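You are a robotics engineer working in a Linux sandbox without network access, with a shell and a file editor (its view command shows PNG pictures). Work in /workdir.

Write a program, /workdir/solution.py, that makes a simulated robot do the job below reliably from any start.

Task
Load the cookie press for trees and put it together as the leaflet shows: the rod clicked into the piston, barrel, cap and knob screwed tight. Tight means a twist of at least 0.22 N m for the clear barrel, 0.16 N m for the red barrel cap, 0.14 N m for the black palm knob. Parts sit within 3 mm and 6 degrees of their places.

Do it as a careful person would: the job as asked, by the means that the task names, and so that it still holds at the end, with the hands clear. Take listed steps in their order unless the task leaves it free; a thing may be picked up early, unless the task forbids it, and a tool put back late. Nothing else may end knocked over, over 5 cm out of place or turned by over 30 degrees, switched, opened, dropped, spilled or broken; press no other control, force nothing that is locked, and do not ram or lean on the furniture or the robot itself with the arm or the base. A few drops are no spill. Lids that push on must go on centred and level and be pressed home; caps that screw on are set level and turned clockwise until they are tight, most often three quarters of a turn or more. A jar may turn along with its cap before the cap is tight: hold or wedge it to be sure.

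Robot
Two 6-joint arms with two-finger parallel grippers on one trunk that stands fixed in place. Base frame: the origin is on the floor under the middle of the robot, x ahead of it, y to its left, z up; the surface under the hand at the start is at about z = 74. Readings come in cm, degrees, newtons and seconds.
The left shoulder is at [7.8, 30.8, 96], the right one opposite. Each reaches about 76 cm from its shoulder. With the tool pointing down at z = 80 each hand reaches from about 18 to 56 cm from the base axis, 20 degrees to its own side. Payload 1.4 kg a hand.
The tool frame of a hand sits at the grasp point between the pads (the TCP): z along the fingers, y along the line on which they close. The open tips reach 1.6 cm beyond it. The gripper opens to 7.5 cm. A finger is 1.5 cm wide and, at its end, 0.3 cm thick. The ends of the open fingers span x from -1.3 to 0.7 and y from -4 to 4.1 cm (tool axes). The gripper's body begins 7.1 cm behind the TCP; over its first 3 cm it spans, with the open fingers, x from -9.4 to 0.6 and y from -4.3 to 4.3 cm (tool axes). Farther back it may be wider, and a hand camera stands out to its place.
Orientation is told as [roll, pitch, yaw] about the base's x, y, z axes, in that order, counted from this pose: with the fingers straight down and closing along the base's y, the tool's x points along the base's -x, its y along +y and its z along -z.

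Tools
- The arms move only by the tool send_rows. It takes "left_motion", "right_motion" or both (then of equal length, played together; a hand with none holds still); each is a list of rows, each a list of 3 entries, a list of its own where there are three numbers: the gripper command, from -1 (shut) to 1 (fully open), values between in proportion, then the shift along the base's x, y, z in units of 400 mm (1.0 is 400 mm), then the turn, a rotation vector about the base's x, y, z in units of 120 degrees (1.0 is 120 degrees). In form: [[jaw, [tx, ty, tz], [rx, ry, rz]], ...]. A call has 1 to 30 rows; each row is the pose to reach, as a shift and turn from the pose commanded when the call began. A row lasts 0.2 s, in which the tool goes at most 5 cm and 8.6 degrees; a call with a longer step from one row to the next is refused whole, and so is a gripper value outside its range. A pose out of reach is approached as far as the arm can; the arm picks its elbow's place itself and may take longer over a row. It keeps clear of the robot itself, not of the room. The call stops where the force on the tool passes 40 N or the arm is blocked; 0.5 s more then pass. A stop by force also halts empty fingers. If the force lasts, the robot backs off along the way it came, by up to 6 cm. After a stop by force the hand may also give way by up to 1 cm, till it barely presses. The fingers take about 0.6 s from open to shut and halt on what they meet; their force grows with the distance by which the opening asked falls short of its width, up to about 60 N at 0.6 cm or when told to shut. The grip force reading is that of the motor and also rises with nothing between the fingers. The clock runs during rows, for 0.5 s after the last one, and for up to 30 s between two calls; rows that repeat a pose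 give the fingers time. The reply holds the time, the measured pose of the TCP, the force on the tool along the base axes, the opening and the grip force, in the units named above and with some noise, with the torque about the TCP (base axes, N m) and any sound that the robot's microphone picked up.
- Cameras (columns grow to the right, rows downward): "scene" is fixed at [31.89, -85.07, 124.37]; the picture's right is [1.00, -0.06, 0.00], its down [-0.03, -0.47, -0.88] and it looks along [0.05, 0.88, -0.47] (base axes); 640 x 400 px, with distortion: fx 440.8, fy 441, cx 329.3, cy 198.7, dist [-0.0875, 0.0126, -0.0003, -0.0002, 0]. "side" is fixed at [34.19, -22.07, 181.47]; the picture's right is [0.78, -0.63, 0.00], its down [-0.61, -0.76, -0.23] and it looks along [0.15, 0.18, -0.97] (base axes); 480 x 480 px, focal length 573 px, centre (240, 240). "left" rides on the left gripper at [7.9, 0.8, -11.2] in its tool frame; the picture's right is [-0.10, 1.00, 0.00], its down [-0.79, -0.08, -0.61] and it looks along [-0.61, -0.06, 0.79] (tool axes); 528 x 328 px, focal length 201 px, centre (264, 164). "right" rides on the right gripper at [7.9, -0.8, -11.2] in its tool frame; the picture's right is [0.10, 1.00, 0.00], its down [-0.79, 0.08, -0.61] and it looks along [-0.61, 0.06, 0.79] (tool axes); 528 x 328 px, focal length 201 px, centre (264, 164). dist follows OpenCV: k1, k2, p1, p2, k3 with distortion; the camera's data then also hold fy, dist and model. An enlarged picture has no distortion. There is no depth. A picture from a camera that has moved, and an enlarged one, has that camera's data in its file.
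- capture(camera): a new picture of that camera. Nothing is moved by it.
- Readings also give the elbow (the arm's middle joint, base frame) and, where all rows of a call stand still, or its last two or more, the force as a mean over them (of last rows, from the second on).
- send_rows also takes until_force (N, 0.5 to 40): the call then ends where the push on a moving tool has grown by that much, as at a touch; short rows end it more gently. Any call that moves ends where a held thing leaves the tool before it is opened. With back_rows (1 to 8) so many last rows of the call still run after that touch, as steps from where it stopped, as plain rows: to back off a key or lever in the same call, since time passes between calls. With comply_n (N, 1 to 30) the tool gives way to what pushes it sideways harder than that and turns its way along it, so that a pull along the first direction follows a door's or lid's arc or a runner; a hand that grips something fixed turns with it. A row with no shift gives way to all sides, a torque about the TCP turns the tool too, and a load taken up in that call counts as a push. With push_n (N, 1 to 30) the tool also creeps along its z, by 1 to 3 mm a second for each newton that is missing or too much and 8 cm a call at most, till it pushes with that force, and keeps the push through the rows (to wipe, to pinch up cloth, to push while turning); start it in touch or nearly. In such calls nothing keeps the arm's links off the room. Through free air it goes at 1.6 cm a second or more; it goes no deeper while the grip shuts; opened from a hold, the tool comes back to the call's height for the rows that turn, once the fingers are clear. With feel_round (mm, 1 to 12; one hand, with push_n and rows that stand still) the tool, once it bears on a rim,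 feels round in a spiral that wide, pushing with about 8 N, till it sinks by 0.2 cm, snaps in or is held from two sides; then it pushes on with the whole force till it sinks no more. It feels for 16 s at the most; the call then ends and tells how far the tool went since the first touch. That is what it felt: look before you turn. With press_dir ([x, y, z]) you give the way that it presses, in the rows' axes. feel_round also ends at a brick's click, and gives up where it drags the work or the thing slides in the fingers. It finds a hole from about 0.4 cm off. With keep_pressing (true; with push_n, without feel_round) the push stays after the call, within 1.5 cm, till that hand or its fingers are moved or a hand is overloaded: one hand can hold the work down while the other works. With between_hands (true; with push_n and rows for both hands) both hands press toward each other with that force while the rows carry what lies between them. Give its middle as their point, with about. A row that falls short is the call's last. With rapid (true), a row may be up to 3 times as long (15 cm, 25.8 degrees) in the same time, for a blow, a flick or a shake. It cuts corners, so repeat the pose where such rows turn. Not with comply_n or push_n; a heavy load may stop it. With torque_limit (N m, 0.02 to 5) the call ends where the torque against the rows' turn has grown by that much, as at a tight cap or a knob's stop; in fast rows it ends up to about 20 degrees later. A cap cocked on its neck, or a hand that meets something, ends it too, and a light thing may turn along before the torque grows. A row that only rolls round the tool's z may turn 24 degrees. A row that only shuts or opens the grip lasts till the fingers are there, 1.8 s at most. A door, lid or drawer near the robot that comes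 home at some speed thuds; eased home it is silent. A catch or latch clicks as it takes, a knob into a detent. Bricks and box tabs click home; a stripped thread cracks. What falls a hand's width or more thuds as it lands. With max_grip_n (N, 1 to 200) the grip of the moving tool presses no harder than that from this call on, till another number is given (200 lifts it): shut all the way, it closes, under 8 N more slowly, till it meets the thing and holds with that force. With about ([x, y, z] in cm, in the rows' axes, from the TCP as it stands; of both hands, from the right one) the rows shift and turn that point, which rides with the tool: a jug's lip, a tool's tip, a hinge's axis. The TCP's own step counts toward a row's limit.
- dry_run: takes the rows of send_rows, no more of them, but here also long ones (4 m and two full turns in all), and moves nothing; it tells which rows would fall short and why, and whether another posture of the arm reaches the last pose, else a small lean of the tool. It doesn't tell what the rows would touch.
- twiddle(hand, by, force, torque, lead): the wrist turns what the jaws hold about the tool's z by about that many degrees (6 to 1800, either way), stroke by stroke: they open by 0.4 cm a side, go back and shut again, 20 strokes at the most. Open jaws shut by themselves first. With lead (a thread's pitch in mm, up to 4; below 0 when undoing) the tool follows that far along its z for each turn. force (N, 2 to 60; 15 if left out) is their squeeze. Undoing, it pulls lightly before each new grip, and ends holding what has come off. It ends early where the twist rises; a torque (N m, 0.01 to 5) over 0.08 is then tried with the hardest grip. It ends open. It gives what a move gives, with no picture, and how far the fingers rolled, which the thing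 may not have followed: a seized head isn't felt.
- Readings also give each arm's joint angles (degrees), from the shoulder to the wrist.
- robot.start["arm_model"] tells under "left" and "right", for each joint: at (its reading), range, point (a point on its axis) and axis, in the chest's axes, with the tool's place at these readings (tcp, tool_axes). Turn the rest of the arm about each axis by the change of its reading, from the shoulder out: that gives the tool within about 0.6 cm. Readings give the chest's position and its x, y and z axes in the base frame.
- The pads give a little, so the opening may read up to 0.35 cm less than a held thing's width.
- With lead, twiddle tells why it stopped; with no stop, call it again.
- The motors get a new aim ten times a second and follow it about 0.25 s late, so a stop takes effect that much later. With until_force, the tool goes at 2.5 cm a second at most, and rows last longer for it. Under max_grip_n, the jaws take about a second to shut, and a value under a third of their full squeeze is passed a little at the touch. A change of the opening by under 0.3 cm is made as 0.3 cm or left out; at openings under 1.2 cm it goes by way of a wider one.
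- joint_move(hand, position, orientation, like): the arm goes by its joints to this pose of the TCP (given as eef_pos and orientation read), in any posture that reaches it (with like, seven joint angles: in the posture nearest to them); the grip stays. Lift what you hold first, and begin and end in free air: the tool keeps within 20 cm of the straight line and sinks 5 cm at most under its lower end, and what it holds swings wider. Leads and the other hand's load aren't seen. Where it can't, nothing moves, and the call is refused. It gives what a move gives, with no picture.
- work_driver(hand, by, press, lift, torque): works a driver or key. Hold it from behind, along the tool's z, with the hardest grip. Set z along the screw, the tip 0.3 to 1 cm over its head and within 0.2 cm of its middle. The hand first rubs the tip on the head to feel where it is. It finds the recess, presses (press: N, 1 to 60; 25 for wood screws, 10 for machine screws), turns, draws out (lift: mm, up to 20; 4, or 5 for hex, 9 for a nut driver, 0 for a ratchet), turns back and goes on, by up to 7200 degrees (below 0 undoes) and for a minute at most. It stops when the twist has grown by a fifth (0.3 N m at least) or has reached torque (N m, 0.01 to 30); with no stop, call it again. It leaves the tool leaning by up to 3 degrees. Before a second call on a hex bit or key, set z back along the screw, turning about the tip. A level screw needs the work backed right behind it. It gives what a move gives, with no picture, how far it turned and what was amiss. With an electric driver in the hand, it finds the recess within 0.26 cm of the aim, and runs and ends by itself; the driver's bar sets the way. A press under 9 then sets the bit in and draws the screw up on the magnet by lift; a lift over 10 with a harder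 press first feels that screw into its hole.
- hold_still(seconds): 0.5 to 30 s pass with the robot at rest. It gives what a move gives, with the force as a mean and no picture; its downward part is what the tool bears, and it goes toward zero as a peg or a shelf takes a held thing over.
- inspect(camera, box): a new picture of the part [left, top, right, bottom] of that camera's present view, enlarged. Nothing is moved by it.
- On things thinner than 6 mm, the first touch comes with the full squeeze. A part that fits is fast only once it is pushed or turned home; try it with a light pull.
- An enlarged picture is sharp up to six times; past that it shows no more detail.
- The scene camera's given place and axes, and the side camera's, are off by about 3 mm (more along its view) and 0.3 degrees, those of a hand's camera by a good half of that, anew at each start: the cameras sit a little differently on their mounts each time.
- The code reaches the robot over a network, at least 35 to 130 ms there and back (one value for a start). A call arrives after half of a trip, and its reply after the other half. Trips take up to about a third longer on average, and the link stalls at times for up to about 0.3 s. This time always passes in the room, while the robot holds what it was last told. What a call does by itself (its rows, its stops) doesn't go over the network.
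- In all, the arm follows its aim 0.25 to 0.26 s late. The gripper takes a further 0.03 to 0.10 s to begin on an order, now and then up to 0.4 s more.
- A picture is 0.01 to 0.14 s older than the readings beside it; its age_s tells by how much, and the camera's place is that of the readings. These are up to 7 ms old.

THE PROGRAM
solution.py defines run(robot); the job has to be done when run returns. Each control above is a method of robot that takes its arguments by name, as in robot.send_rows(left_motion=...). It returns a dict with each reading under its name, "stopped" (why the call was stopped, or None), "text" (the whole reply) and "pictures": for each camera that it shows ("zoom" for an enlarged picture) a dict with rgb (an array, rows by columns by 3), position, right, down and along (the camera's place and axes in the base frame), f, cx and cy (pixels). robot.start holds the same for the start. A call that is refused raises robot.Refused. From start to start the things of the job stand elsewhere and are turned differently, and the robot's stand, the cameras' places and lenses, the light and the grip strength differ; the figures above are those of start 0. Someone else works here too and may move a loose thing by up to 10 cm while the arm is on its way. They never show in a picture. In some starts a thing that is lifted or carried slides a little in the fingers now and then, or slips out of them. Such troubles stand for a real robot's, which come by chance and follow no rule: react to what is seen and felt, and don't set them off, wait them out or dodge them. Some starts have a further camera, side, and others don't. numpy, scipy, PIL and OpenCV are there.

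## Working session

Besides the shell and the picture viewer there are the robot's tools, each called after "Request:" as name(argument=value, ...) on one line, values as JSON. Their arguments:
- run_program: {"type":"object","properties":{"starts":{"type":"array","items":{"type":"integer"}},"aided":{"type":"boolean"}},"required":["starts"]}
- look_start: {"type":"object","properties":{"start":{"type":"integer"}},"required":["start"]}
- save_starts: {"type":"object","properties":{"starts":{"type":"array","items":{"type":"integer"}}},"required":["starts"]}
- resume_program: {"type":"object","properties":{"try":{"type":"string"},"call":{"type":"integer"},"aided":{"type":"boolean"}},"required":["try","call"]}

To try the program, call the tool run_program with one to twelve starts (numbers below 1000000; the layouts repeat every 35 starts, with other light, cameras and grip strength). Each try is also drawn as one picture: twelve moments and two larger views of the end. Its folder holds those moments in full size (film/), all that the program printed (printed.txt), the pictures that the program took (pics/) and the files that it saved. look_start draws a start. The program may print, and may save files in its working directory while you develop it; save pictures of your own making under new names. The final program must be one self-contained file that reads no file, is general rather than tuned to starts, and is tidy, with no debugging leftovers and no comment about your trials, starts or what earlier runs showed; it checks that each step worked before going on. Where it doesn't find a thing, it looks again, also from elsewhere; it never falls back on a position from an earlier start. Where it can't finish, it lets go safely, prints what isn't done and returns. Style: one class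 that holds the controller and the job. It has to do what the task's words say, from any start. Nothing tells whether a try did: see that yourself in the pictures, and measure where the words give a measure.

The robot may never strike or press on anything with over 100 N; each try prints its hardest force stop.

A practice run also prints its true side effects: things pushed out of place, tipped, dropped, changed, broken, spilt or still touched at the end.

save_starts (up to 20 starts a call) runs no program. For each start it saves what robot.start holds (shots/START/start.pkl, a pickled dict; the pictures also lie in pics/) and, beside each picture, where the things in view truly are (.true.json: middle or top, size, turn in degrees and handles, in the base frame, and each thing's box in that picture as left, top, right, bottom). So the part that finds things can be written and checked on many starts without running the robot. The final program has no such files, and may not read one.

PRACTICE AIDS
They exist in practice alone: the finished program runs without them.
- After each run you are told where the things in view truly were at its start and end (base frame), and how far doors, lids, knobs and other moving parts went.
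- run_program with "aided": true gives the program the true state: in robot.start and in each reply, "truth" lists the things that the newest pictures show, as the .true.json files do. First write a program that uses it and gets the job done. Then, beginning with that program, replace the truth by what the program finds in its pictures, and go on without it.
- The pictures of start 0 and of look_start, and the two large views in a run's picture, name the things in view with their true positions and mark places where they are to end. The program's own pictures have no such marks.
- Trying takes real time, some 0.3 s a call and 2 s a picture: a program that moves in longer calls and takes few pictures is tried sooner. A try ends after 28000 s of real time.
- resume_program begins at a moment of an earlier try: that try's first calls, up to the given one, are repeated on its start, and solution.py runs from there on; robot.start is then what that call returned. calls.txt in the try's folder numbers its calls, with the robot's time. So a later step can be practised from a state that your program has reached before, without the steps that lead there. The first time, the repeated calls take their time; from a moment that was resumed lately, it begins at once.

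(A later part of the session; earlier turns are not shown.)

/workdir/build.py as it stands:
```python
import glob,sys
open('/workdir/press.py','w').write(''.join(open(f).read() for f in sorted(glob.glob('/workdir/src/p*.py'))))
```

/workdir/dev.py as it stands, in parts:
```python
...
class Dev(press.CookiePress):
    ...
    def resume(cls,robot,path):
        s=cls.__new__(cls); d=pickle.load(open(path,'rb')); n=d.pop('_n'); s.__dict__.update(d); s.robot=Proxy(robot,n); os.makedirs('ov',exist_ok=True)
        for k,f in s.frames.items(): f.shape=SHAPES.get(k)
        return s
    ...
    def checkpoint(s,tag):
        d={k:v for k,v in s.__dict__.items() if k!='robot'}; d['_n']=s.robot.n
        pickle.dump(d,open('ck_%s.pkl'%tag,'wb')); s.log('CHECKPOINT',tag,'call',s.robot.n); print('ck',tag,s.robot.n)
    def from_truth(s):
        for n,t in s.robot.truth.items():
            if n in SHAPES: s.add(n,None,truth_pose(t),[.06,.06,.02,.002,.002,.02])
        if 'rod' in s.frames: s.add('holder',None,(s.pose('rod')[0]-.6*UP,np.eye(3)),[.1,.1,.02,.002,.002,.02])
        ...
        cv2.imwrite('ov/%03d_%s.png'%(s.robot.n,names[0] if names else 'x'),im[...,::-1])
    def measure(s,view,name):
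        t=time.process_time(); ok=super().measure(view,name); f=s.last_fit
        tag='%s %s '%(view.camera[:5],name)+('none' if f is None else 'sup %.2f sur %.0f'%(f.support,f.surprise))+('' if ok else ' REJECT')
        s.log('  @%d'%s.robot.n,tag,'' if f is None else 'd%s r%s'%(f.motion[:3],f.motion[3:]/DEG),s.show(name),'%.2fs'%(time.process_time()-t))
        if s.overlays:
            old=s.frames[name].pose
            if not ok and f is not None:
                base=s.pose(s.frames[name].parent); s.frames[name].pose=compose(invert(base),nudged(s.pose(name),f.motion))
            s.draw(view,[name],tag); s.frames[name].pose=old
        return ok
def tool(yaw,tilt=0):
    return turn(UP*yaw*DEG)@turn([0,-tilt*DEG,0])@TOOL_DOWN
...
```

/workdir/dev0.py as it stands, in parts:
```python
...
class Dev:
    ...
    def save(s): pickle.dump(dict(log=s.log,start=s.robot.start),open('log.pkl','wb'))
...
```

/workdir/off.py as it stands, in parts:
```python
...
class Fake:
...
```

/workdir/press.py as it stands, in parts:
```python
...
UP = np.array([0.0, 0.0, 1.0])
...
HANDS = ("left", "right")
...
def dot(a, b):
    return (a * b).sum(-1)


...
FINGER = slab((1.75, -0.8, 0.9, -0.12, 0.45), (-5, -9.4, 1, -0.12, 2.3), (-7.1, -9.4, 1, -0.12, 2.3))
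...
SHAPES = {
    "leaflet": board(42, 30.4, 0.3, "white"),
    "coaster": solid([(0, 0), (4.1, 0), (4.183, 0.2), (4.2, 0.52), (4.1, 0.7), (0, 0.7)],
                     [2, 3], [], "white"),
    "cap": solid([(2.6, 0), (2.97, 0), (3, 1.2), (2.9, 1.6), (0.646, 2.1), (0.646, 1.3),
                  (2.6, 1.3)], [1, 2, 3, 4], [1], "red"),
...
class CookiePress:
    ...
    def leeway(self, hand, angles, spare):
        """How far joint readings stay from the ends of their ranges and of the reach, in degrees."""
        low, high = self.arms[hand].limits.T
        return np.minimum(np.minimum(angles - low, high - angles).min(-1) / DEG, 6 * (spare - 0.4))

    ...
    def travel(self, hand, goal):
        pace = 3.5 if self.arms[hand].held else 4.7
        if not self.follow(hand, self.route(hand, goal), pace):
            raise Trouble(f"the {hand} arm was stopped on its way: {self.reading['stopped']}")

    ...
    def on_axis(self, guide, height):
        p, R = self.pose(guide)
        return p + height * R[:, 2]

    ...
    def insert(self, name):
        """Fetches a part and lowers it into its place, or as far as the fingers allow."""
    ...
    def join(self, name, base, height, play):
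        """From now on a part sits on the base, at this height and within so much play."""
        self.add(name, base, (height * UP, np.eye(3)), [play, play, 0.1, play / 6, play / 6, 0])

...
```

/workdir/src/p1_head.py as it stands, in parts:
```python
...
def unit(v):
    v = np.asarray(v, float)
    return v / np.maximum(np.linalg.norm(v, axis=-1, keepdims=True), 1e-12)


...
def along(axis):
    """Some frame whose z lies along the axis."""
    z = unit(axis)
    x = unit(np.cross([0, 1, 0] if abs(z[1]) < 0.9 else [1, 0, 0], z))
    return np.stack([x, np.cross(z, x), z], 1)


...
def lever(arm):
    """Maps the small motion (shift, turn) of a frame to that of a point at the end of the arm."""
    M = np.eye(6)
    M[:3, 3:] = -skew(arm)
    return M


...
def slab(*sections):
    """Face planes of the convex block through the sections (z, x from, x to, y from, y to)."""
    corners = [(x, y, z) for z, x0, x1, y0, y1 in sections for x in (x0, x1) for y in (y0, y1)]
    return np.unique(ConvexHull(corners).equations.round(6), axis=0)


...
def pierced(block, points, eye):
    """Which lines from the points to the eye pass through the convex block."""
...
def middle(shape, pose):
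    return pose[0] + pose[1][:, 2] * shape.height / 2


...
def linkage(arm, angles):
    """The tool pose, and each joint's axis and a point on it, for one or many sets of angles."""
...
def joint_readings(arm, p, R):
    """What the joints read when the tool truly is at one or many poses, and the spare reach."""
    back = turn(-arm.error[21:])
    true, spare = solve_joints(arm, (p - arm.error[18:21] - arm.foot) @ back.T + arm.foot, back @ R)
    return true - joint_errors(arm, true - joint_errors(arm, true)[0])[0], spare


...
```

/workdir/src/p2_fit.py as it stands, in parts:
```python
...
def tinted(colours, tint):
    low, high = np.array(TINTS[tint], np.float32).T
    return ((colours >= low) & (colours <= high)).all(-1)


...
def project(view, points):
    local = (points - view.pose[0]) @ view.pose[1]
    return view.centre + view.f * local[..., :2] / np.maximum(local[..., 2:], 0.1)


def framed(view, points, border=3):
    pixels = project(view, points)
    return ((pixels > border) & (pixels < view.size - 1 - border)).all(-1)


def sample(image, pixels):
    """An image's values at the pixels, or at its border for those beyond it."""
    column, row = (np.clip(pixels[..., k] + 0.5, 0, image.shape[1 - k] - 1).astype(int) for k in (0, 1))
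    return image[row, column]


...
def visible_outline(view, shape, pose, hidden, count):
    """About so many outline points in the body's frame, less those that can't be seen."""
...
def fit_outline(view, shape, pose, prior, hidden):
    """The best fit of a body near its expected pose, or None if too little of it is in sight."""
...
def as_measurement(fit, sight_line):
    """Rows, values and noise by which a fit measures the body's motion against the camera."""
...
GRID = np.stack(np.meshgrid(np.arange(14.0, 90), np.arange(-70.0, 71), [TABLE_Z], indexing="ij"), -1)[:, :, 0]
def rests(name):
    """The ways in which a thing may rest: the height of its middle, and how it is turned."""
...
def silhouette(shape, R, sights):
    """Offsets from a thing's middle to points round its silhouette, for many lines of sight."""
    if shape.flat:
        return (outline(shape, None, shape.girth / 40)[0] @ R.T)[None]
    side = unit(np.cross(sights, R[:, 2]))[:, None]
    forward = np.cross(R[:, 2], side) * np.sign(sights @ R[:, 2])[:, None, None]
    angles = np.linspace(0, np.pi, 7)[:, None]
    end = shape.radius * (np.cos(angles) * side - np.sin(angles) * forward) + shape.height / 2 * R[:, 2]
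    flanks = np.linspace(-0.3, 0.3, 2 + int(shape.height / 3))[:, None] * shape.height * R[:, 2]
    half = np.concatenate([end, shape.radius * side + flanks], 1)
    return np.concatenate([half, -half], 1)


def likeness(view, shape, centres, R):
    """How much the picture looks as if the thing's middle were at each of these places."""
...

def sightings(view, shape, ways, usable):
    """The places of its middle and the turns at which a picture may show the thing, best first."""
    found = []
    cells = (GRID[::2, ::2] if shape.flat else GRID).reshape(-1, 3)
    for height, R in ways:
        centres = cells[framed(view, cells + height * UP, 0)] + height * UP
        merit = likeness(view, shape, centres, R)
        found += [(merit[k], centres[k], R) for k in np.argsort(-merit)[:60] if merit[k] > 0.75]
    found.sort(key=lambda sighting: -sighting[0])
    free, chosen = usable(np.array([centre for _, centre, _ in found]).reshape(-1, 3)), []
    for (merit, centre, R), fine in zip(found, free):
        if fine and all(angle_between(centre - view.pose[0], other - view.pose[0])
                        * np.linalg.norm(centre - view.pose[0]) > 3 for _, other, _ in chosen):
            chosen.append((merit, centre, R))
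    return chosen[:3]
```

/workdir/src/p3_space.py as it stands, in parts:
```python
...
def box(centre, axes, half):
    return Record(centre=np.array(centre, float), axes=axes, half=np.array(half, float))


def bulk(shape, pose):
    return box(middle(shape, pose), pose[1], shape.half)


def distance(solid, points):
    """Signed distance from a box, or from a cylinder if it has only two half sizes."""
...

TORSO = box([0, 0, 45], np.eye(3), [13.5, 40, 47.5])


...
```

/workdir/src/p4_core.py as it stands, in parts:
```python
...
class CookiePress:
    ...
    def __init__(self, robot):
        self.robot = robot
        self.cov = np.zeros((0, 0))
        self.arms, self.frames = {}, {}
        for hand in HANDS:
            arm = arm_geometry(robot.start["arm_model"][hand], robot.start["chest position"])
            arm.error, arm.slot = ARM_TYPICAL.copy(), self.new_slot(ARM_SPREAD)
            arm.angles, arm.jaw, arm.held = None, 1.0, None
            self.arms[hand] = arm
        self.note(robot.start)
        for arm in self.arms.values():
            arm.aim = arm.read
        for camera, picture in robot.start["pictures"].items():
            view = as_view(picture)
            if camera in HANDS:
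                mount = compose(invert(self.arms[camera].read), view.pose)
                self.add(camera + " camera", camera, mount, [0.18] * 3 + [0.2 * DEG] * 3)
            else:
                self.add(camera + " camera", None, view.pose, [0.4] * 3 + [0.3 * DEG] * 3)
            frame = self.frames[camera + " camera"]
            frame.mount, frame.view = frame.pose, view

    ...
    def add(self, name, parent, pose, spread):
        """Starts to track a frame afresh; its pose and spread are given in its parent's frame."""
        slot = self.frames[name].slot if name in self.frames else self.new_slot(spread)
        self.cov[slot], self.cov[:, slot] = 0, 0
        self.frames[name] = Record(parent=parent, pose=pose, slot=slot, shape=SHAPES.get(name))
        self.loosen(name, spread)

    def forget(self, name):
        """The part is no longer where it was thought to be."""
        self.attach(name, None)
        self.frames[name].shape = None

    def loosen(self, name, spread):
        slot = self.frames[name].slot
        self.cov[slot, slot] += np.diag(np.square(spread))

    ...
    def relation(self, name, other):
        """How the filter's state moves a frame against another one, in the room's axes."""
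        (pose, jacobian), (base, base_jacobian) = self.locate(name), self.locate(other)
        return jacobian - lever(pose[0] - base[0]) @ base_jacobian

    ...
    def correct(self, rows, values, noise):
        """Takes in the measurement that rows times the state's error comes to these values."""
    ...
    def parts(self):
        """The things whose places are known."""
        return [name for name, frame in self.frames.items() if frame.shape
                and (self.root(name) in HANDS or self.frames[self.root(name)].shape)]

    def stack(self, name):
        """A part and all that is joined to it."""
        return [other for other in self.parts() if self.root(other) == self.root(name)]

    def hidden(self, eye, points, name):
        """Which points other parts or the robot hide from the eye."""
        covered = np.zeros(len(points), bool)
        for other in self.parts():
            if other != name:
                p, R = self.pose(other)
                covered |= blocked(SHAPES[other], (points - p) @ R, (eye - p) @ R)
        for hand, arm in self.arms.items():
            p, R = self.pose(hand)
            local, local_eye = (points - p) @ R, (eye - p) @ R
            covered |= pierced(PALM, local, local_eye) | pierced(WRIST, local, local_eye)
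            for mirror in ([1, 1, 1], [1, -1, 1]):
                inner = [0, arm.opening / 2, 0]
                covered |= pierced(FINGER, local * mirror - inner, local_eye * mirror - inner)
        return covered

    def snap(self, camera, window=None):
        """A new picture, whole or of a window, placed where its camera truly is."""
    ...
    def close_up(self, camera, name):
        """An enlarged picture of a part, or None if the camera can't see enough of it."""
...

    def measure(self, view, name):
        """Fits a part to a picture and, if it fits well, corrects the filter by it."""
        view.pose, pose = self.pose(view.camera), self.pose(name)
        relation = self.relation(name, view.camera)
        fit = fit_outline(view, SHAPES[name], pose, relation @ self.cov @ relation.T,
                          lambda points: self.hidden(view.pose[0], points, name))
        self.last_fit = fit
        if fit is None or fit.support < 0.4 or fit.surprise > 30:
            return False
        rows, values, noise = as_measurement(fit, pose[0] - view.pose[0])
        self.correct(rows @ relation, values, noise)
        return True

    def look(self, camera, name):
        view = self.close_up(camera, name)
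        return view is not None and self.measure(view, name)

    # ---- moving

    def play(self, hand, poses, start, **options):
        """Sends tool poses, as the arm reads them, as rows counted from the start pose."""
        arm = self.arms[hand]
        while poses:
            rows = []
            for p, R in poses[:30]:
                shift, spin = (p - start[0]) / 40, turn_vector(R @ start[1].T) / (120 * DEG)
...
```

```bash
cd /workdir; python - <<'E'
p='src/p2_fit.py'; s=open(p).read()
a=s.index("def sightings(view")
s=s[:a]+'''def sightings(view, shape, ways, usable):
    """The places of its middle and the turns at which a picture may show the thing, best first."""
    found, chosen = [], []
    cells = (GRID[::2, ::2] if shape.flat else GRID).reshape(-1, 3)
    for height, R in ways:
        centres = cells[framed(view, cells + height * UP, 0)] + height * UP
        merit = likeness(view, shape, centres, R)
        best = np.argsort(-merit)[:min(1500 // len(ways), (merit > 0.9).sum())]
        found += [(merit[k], centres[k], R) for k in best[usable(centres[best])]]
    for _, centre, R in sorted(found, key=lambda sighting: -sighting[0]):
        sight = centre - view.pose[0]
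        if all(np.linalg.norm(np.cross(sight, unit(other - view.pose[0]))) > 2.5 for other, _ in chosen):
            chosen.append((centre, R))
        if len(chosen) == 8:
            break
    return chosen


def grazed(centres, radius, points, eye):
    """Which lines from the points to the eye pass through a sphere round one of the centres."""
    rays, offsets = (eye - points)[:, None], centres - points[:, None]
    nearest = np.clip(dot(offsets, rays) / dot(rays, rays), 0, 1)[..., None] * rays
    return (np.linalg.norm(offsets - nearest, axis=2) < radius).any(1)
'''
open(p,'w').write(s)
p='src/p3_space.py'; s=open(p).read()
s=s.replace("TORSO = box([0, 0, 45], np.eye(3), [13.5, 40, 47.5])","TORSO = box([0, 0, 45], np.eye(3), [13.5, 40, 47.5])\nTORSO_BLOCK = slab((0, -13.5, 13.5, -40, 40), (92.5, -13.5, 13.5, -40, 40))")
open(p,'w').write(s)
p='src/p4_core.py'; s=open(p).read()
s=s.replace('''        covered = np.zeros(len(points), bool)
        for other in self.parts():''','''        covered = pierced(TORSO_BLOCK, points, eye)
        for other in self.parts():''')
s=s.replace('''                covered |= pierced(FINGER, local * mirror - inner, local_eye * mirror - inner)
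''','''                covered |= pierced(FINGER, local * mirror - inner, local_eye * mirror - inner)
            joints = linkage(arm, arm.angles).points
            covered |= grazed(np.linspace(joints[:4], joints[1:5], 7).reshape(-1, 3), 4.5, points, eye)
''')
a=s.index("    def measure(self, view, name):"); b=s.index("    # ---- moving")
s=s[:a]+'''    def fit(self, view, name):
        """How well a thing fits a picture near its expected place; None if it is out of sight."""
        view.pose, relation = self.pose(view.camera), self.relation(name, view.camera)
        return fit_outline(view, SHAPES[name], self.pose(name), relation @ self.cov @ relation.T,
                           lambda points: self.hidden(view.pose[0], points, name))

    def measure(self, view, name):
        """Corrects the filter by a thing in a picture. False if the picture does not show it
        where it should, None if it is out of sight."""
        fit = self.fit(view, name)
        if fit is None:
            return None
        if fit.support < 0.4 or fit.surprise > 30 or fit.match < 0.2:
            return False
        rows, values, noise = as_measurement(fit, self.pose(name)[0] - view.pose[0])
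        self.correct(rows @ self.relation(name, view.camera), values, noise)
        return True

    def look(self, camera, name):
        view = self.close_up(camera, name)
        return view and self.measure(view, name)

'''+s[b:]
s=s.replace("        self.cov = np.zeros((0, 0))\n","        self.cov = np.zeros((0, 0))\n        self.table = np.zeros(GRID.shape[:2], bool)\n")
open(p,'w').write(s)
open('src/p5b_find.py','w').write('''
    # ---- finding things

    def gap_at(self, points, ignore=()):
        """How far each point is from the nearest thing."""
        return np.min([distance(bulk(SHAPES[name], self.pose(name)), points)
                       for name in self.parts() if name not in ignore] + [distance(TORSO, points)], 0)

    def suppose(self, view, name, centre, R, slack):
        """Tracks a thing afresh that shows in the picture where this place of its middle would.
        The slack tells how far it may be from resting level there."""
        shape = SHAPES[name]
        self.add(name, None, (centre - R[:, 2] * shape.height / 2, R),
                 [6, 6, 0.03 + slack, 0.004 + slack / 4, 0.004 + slack / 4, 0.1])
        across = along(centre - view.pose[0])[:, :2].T
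        rows = across @ (lever(R[:, 2] * shape.height / 2) @ self.relation(name, view.camera))[:3]
        self.correct(rows, np.zeros(2), np.eye(2) * (1 if shape.flat else 0.4) ** 2)

    def rating(self, view, name, guess):
        """How well a guess at a thing's place fits a picture."""
        self.suppose(view, name, *guess)
        fit = self.fit(view, name)
        self.forget(name)
        return 0 if fit is None or fit.match < 0.35 else fit.support - fit.surprise / 200 - 0.08 * guess[2]

    def seek(self, view, name):
        """Searches a picture for a thing whose place is unknown, and takes a closer look."""
        shape, eye = SHAPES[name], self.pose(view.camera)[0]

        def usable(centres):
            return ~self.hidden(eye, centres, name) & (self.gap_at(centres) > shape.half.min() / 2)

        view.pose = self.pose(view.camera)
        guesses = sightings(view, shape, rests(name), usable)
        if name == "rod" and "holder" in self.parts():
            guesses.append((self.on_axis("holder", 0.6 + shape.height / 2), np.eye(3)))
        ratings = [self.rating(view, name, (*guess, 0)) for guess in guesses]
        for k in np.argsort(ratings)[:-3:-1]:
            if ratings[k] < 0.3:
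                break
            centre, R = guesses[k]
            self.suppose(view, name, centre, R, 0.5)
            close = self.close_up(view.camera.split()[0], name) or view
            variants = [(centre, R, 0), (centre, R, 1)]
            scores = [self.rating(close, name, variant) for variant in variants]
            if max(scores) > 0.55:
                self.suppose(view, name, *variants[np.argmax(scores)])
                if self.measure(close, name):
                    return
                self.forget(name)

    def scan(self, camera):
        """Measures the things in a camera's view, and seeks those whose places are unknown."""
        view, found = self.snap(camera), 0
        roots = [name for name in SHAPES if name in self.parts() and self.root(name) == name]
        doubted = []
        for root in sorted(roots, key=lambda name: SHAPES[name].flat):
            self.loosen(root, [0.03, 0.03, 0, 0, 0, 0])
            results = [self.measure(view, name) for name in self.stack(root)]
            found += any(results)
            if False in results and not any(results):
                doubted.append(root)
        for root in doubted:
            results = [self.look(camera, name) for name in self.stack(root)]
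            if False in results and not any(results):
                self.forget(root)
        for name in SHAPES:
            if name not in self.parts():
                self.seek(view, name)
        if camera in HANDS and found > 1:
            view.pose = self.pose(view.camera)
            self.table |= framed(view, GRID) & tinted(sample(view.colours, project(view, GRID)), "table")
''')
p='dev.py'; s=open(p).read()
s=s.replace("    def measure(s,view,name):\n        t=time.process_time(); ok=super().measure(view,name); f=s.last_fit\n","    def fit(s,view,name):\n        s.last_fit=super().fit(view,name); return s.last_fit\n    def measure(s,view,name):\n        t=time.process_time(); ok=super().measure(view,name); f=s.last_fit\n        if f is None: return ok\n")
s=s.replace("'sup %.2f sur %.0f'%(f.support,f.surprise)","'sup %.2f sur %.0f m%.1f sh%.1f'%(f.support,f.surprise,f.match,f.share)")
s=s.replace("d={k:v for k,v in s.__dict__.items() if k!='robot'}","d={k:v for k,v in s.__dict__.items() if k not in('robot','last_fit')}")
s=s.replace("for k,f in s.frames.items(): f.shape=SHAPES.get(k)","for k,f in s.frames.items(): f.shape=f.shape and SHAPES.get(k)")
s=s.replace("            if n in SHAPES: s.add(","            if n in SHAPES and n!='leaflet': s.add(")
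open(p,'w').write(s)
E
mv src/p5_route.py src/p5a_route.py; python build.py
cat > d2.py <<'E'
from off import *
from PIL import Image
class O(Dev):
    overlays=False
    def snap(s,camera,window=None):
        v=s.frames[camera+' camera'].view; v.camera=camera+' camera'; v.pose=s.pose(v.camera); return v
ims=[]
for k in eval(sys.argv[1]):
    os.makedirs('/tmp/o%d'%k,exist_ok=True); os.chdir('/tmp/o%d'%k); s=O(Fake(k)); t=time.time(); out=[]
    for c in ('scene','left','right'):
        s.scan(c); bad=[]
        for n in SHAPES:
            if n not in s.parts(): bad.append('-'+n); continue
            T=s.robot.truth.get(n)
            if T and n!='leaflet':
                e=np.linalg.norm(middle(SHAPES[n],s.pose(n))-T['centre'])
                if e>2.2: bad.append('%s!%.0f'%(n,e))
        out.append(' '.join(bad))
        if c=='scene':
            v=s.snap(c); im=v.rgb.copy()
            for n in s.parts():
                pose=s.pose(n); e=visible_outline(v,SHAPES[n],pose,lambda p:np.zeros(len(p),bool),400 if SHAPES[n].flat else 50)
                for x,y in np.round(project(v,e.points@pose[1].T+pose[0])).astype(int): im[y,x]=(0,255,0)
            cv2.putText(im,str(k),(3,15),0,.6,(255,255,0),2); Image.fromarray(im).save('/workdir/v/d2_%02d.png'%k)
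    print(k,'%.0fs'%(time.time()-t),' | '.join(out),flush=True)
E
(python d2.py "range(0,35,2)" > /tmp/a.txt &  python d2.py "range(1,35,2)"; wait; cat /tmp/a.txt)
```

```text
Traceback (most recent call last):
  File "/workdir/d2.py", line 11, in <module>
    s.scan(c); bad=[]
    ~~~~~~^^^
  File "/workdir/press.py", line 1176, in scan
    self.seek(view, name)
    ~~~~~~~~~^^^^^^^^^^^^
  File "/workdir/press.py", line 1141, in seek
    guesses = sightings(view, shape, rests(name), usable)
  File "/workdir/press.py", line 594, in sightings
    merit = likeness(view, shape, centres, R)
  File "/workdir/press.py", line 572, in likeness
    (np.concatenate([rim - 0.6 * out, (0.9 if shape.flat else 0.5) * rim], 1), rim + out))
     ~~~~~~~~~~~~~~^^^^^^^^^^^^^^^^^^^^^^^^^^^^^^^^^^^^^^^^^^^^^^^^^^^^^^^^^^
ValueError: all the input array dimensions except for the concatenation axis must match exactly, but along dimension 0, the array at index 0 has size 2328 and the array at index 1 has size 1
Traceback (most recent call last):
  File "/workdir/d2.py", line 11, in <module>
    s.scan(c); bad=[]
    ~~~~~~^^^
  File "/workdir/press.py", line 1176, in scan
    self.seek(view, name)
    ~~~~~~~~~^^^^^^^^^^^^
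  File "/workdir/press.py", line 1141, in seek
    guesses = sightings(view, shape, rests(name), usable)
  File "/workdir/press.py", line 594, in sightings
    merit = likeness(view, shape, centres, R)
  File "/workdir/press.py", line 572, in likeness
    (np.concatenate([rim - 0.6 * out, (0.9 if shape.flat else 0.5) * rim], 1), rim + out))
     ~~~~~~~~~~~~~~^^^^^^^^^^^^^^^^^^^^^^^^^^^^^^^^^^^^^^^^^^^^^^^^^^^^^^^^^^
ValueError: all the input array dimensions except for the concatenation axis must match exactly, but along dimension 0, the array at index 0 has size 2247 and the array at index 1 has size 1
```

```bash
cd /workdir; sed -i 's/        return (outline(shape, None, shape.girth \/ 40)\[0\] @ R.T)\[None\]/        return np.tile(outline(shape, None, shape.girth \/ 30)[0] @ R.T, (len(sights), 1, 1))/' src/p2_fit.py; python build.py; (python d2.py "range(0,35,2)" > /tmp/a.txt &  python d2.py "range(1,35,2)"; wait; cat /tmp/a.txt)
```

```text
1 23s heart!3 collar!6 rod!14 | collar!6 rod!40 | rod!40
3 27s cap!3 -disc -star -heart -collar ring!21 rod!14 | cap!3 collar!2 ring!21 rod!26 | cap!2 ring!20 -rod
5 22s disc!8 -star heart!10 rod!33 | rod!33 | 
7 23s disc!7 heart!7 barrel!3 rod!14 | disc!7 heart!7 rod!14 | disc!7 heart!7 rod!22
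9 21s disc!4 -knob rod!4 | disc!4 rod!4 | disc!4 rod!12
11 26s star!5 heart!5 -rack rod!3 | -rack rod!12 | -rack
13 25s disc!5 star!5 heart!5 rod!23 | disc!5 heart!5 rod!33 | disc!5 heart!5
15 17s -cap knob!6 ring!3 | ring!3 | ring!3
17 24s star!7 heart!6 knob!3 rod!58 | -rod | rod!39
19 23s disc!6 -star heart!6 -piston knob!40 rod!11 | disc!6 heart!6 -piston rod!31 | disc!6 heart!6 -piston rod!32
21 24s ring!6 rod!36 | ring!6 rod!36 | 
23 27s dough!47 | -rack dough!47 | dough!46
25 23s rod!12 | rod!12 | rod!54
27 24s -rack knob!26 ring!74 rod!16 | -rack ring!72 rod!15 | ring!72 rod!8
29 27s -leaflet coaster!23 -disc -star -heart -rack dough!3 ring!19 barrel!15 | coaster!22 disc!4 star!3 heart!5 dough!4 ring!13 barrel!9 | coaster!22 disc!4 star!3 heart!4 -rack dough!4 ring!2
31 18s -rack knob!5 | -rack | 
33 24s disc!8 collar!2 ring!3 rod!36 | collar!2 rod!51 | rod!51
0 26s -star -rack rod!10 | -rack dough!3 rod!11 | dough!3 rod!13
2 25s -star dough!31 barrel!7 rod!26 | -barrel rod!26 | rod!26
4 18s  |  | 
6 21s disc!5 -star rod!10 | disc!5 rod!2 | disc!5
8 23s -cap disc!4 rod!13 | disc!4 rod!38 | disc!3 rod!38
10 25s coaster!34 star!5 heart!5 rod!53 | coaster!34 heart!5 -rack rod!53 | coaster!34 heart!6 rod!53
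12 21s -barrel |  | -rack
14 27s disc!8 -star heart!8 ring!76 rod!26 | heart!3 ring!76 rod!74 | ring!76
16 16s  |  | 
18 20s disc!3 knob!5 rod!24 | disc!3 rod!34 | disc!3 rod!34
20 27s disc!6 -star heart!5 rod!5 | disc!6 rod!13 | disc!6
22 24s disc!5 ring!28 rod!22 | ring!22 | 
24 21s -disc -star -heart -rack -collar ring!46 | -collar ring!30 | -leaflet -collar ring!30
26 34s coaster!10 disc!10 -star heart!6 dough!5 collar!2 rod!32 | disc!3 star!2 heart!3 piston!3 collar!2 knob!3 ring!2 | disc!2 collar!3 rod!7
28 20s star!6 ring!31 rod!4 | ring!31 | ring!31
30 22s star!5 -rack -holder ring!2 rod!32 | -rack -holder ring!2 rod!38 | -rack rod!38
32 19s disc!10 -star heart!12 |  | 
34 26s -disc -star heart!7 barrel!3 rod!13 | barrel!3 rod!23 | barrel!3 rod!9
```

```bash
cd /workdir; cat > t3.py <<'E'
from off import *
os.chdir('/tmp/o'); s=Dev(Fake(0)); arm=s.arms['left']; print(arm.limits/DEG, arm.foot)
for x,y,z,yaw,tilt in [(24,38,104,20,0),(24,38,108,20,0),(24,38,108,20,15),(26,38,112,10,20),(28,26,104,-10,0),(28,26,106,-10,5),(36,24,106,-15,30),(38,24,110,-15,35),(32,6,106,-15,12),(34,42,104,0,20),(44,20,100,-15,10)]:
    a,sp=joint_readings(arm,np.array([x,y,z],float),tool(yaw,tilt)); print((x,y,z,yaw,tilt),a/DEG,'%.0f'%s.leeway('left',a,sp),tool(yaw,tilt)[:,2])
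E
python t3.py
```

```text
[[-173.    148.  ]
 [ -87.99  118.01]
 [ -11.77  161.23]
 [ -74.24  101.76]
 [ -88.     88.  ]
 [-118.    118.  ]] [ 5.98 30.   96.01]
(24, 38, 104, 20, 0) [ 23.22  -5.58  81.75 103.12   0.     3.22] -1 [ 0.  0. -1.]
(24, 38, 108, 20, 0) [ 23.22  -2.86  69.69 112.46   0.     3.22] -11 [ 0.  0. -1.]
(24, 38, 108, 20, 15) [ 23.95 -15.53  79.37 100.3   -1.03   3.82] 1 [ 0.24  0.09 -0.97]
(26, 38, 112, 10, 20) [ 22.69 -11.67  66.75 104.4   -4.34  11.94] -3 [ 0.34  0.06 -0.94]
(28, 26, 104, -10, 0) [-10.25   0.12  76.26 102.85  -0.    -0.25] -1 [ 0.  0. -1.]
(28, 26, 106, -10, 5) [-10.26  -3.03  73.96 103.24   0.02  -0.26] -1 [ 0.09 -0.02 -1.  ]
(36, 24, 106, -15, 30) [-10.66  -8.61  82.    75.35  -2.18   3.76] 26 [ 0.48 -0.13 -0.87]
(38, 24, 110, -15, 35) [-9.64 -6.24 72.23 77.72 -3.09  4.4 ] 24 [ 0.55 -0.15 -0.82]
(32, 6, 106, -15, 12) [-42.06  20.71  45.42 101.99   5.47 -26.55] -0 [ 0.2  -0.05 -0.98]
(34, 42, 104, 0, 20) [24.39  0.05 75.96 84.47 -8.18 23.07] 17 [ 0.34  0.   -0.94]
(44, 20, 100, -15, 10) [-14.74  28.49  48.23  92.02  -0.04   0.25] 10 [ 0.17 -0.04 -0.98]
```

```bash
cd /workdir; cat > solution.py <<'E'
import sys; sys.path.insert(0,'/workdir')
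from dev import *
def run(robot):
    s=Dev(robot); s.from_truth(); data={'start':robot.start,'views':[]}
    def go(h,x,y,z,yaw,tilt):
        side=1 if h=='left' else -1
        s.travel(h,(np.array([x,y*side,z],float),tool(yaw*side,tilt)))
    def shoot(c,tag):
        W,H=s.frames[c+' camera'].view.size; pics=[]
        r=s.robot.capture(camera=c); pics.append(r['pictures'][c])
        for i in range(3):
            for j in range(3):
                if c!='scene' and i==2 and j==1: continue
                pics.append(s.robot.inspect(camera=c,box=[max(0,int(j*W/3)-3),max(0,int(i*H/3)-3),min(int(W),int((j+1)*W/3)+3),min(int(H),int((i+1)*H/3)+3)])['pictures']['zoom'])
        pics=[dict(p,rgb=cv2.imencode('.png',np.asarray(p['rgb']))[1]) for p in pics]
        data['views'].append(dict(camera=c,tag=tag,reading={k:v for k,v in s.reading.items() if k not in('pictures','truth')},pics=pics))
    P=(26,38,106,10,20)
    for h in HANDS: go(h,*P)
    shoot('scene','scene')
    for h in HANDS:
        for t,L in enumerate([(27,26,100,-10,0),(36,24,106,-15,30),(36,8,102,-15,12)]):
            go(h,*L); shoot(h,'L%d'%t)
        go(h,*P)
    data['truth']=s.robot.truth
    pickle.dump(data,open('survey.pkl','wb'))
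E
```

```text
(no output)
```

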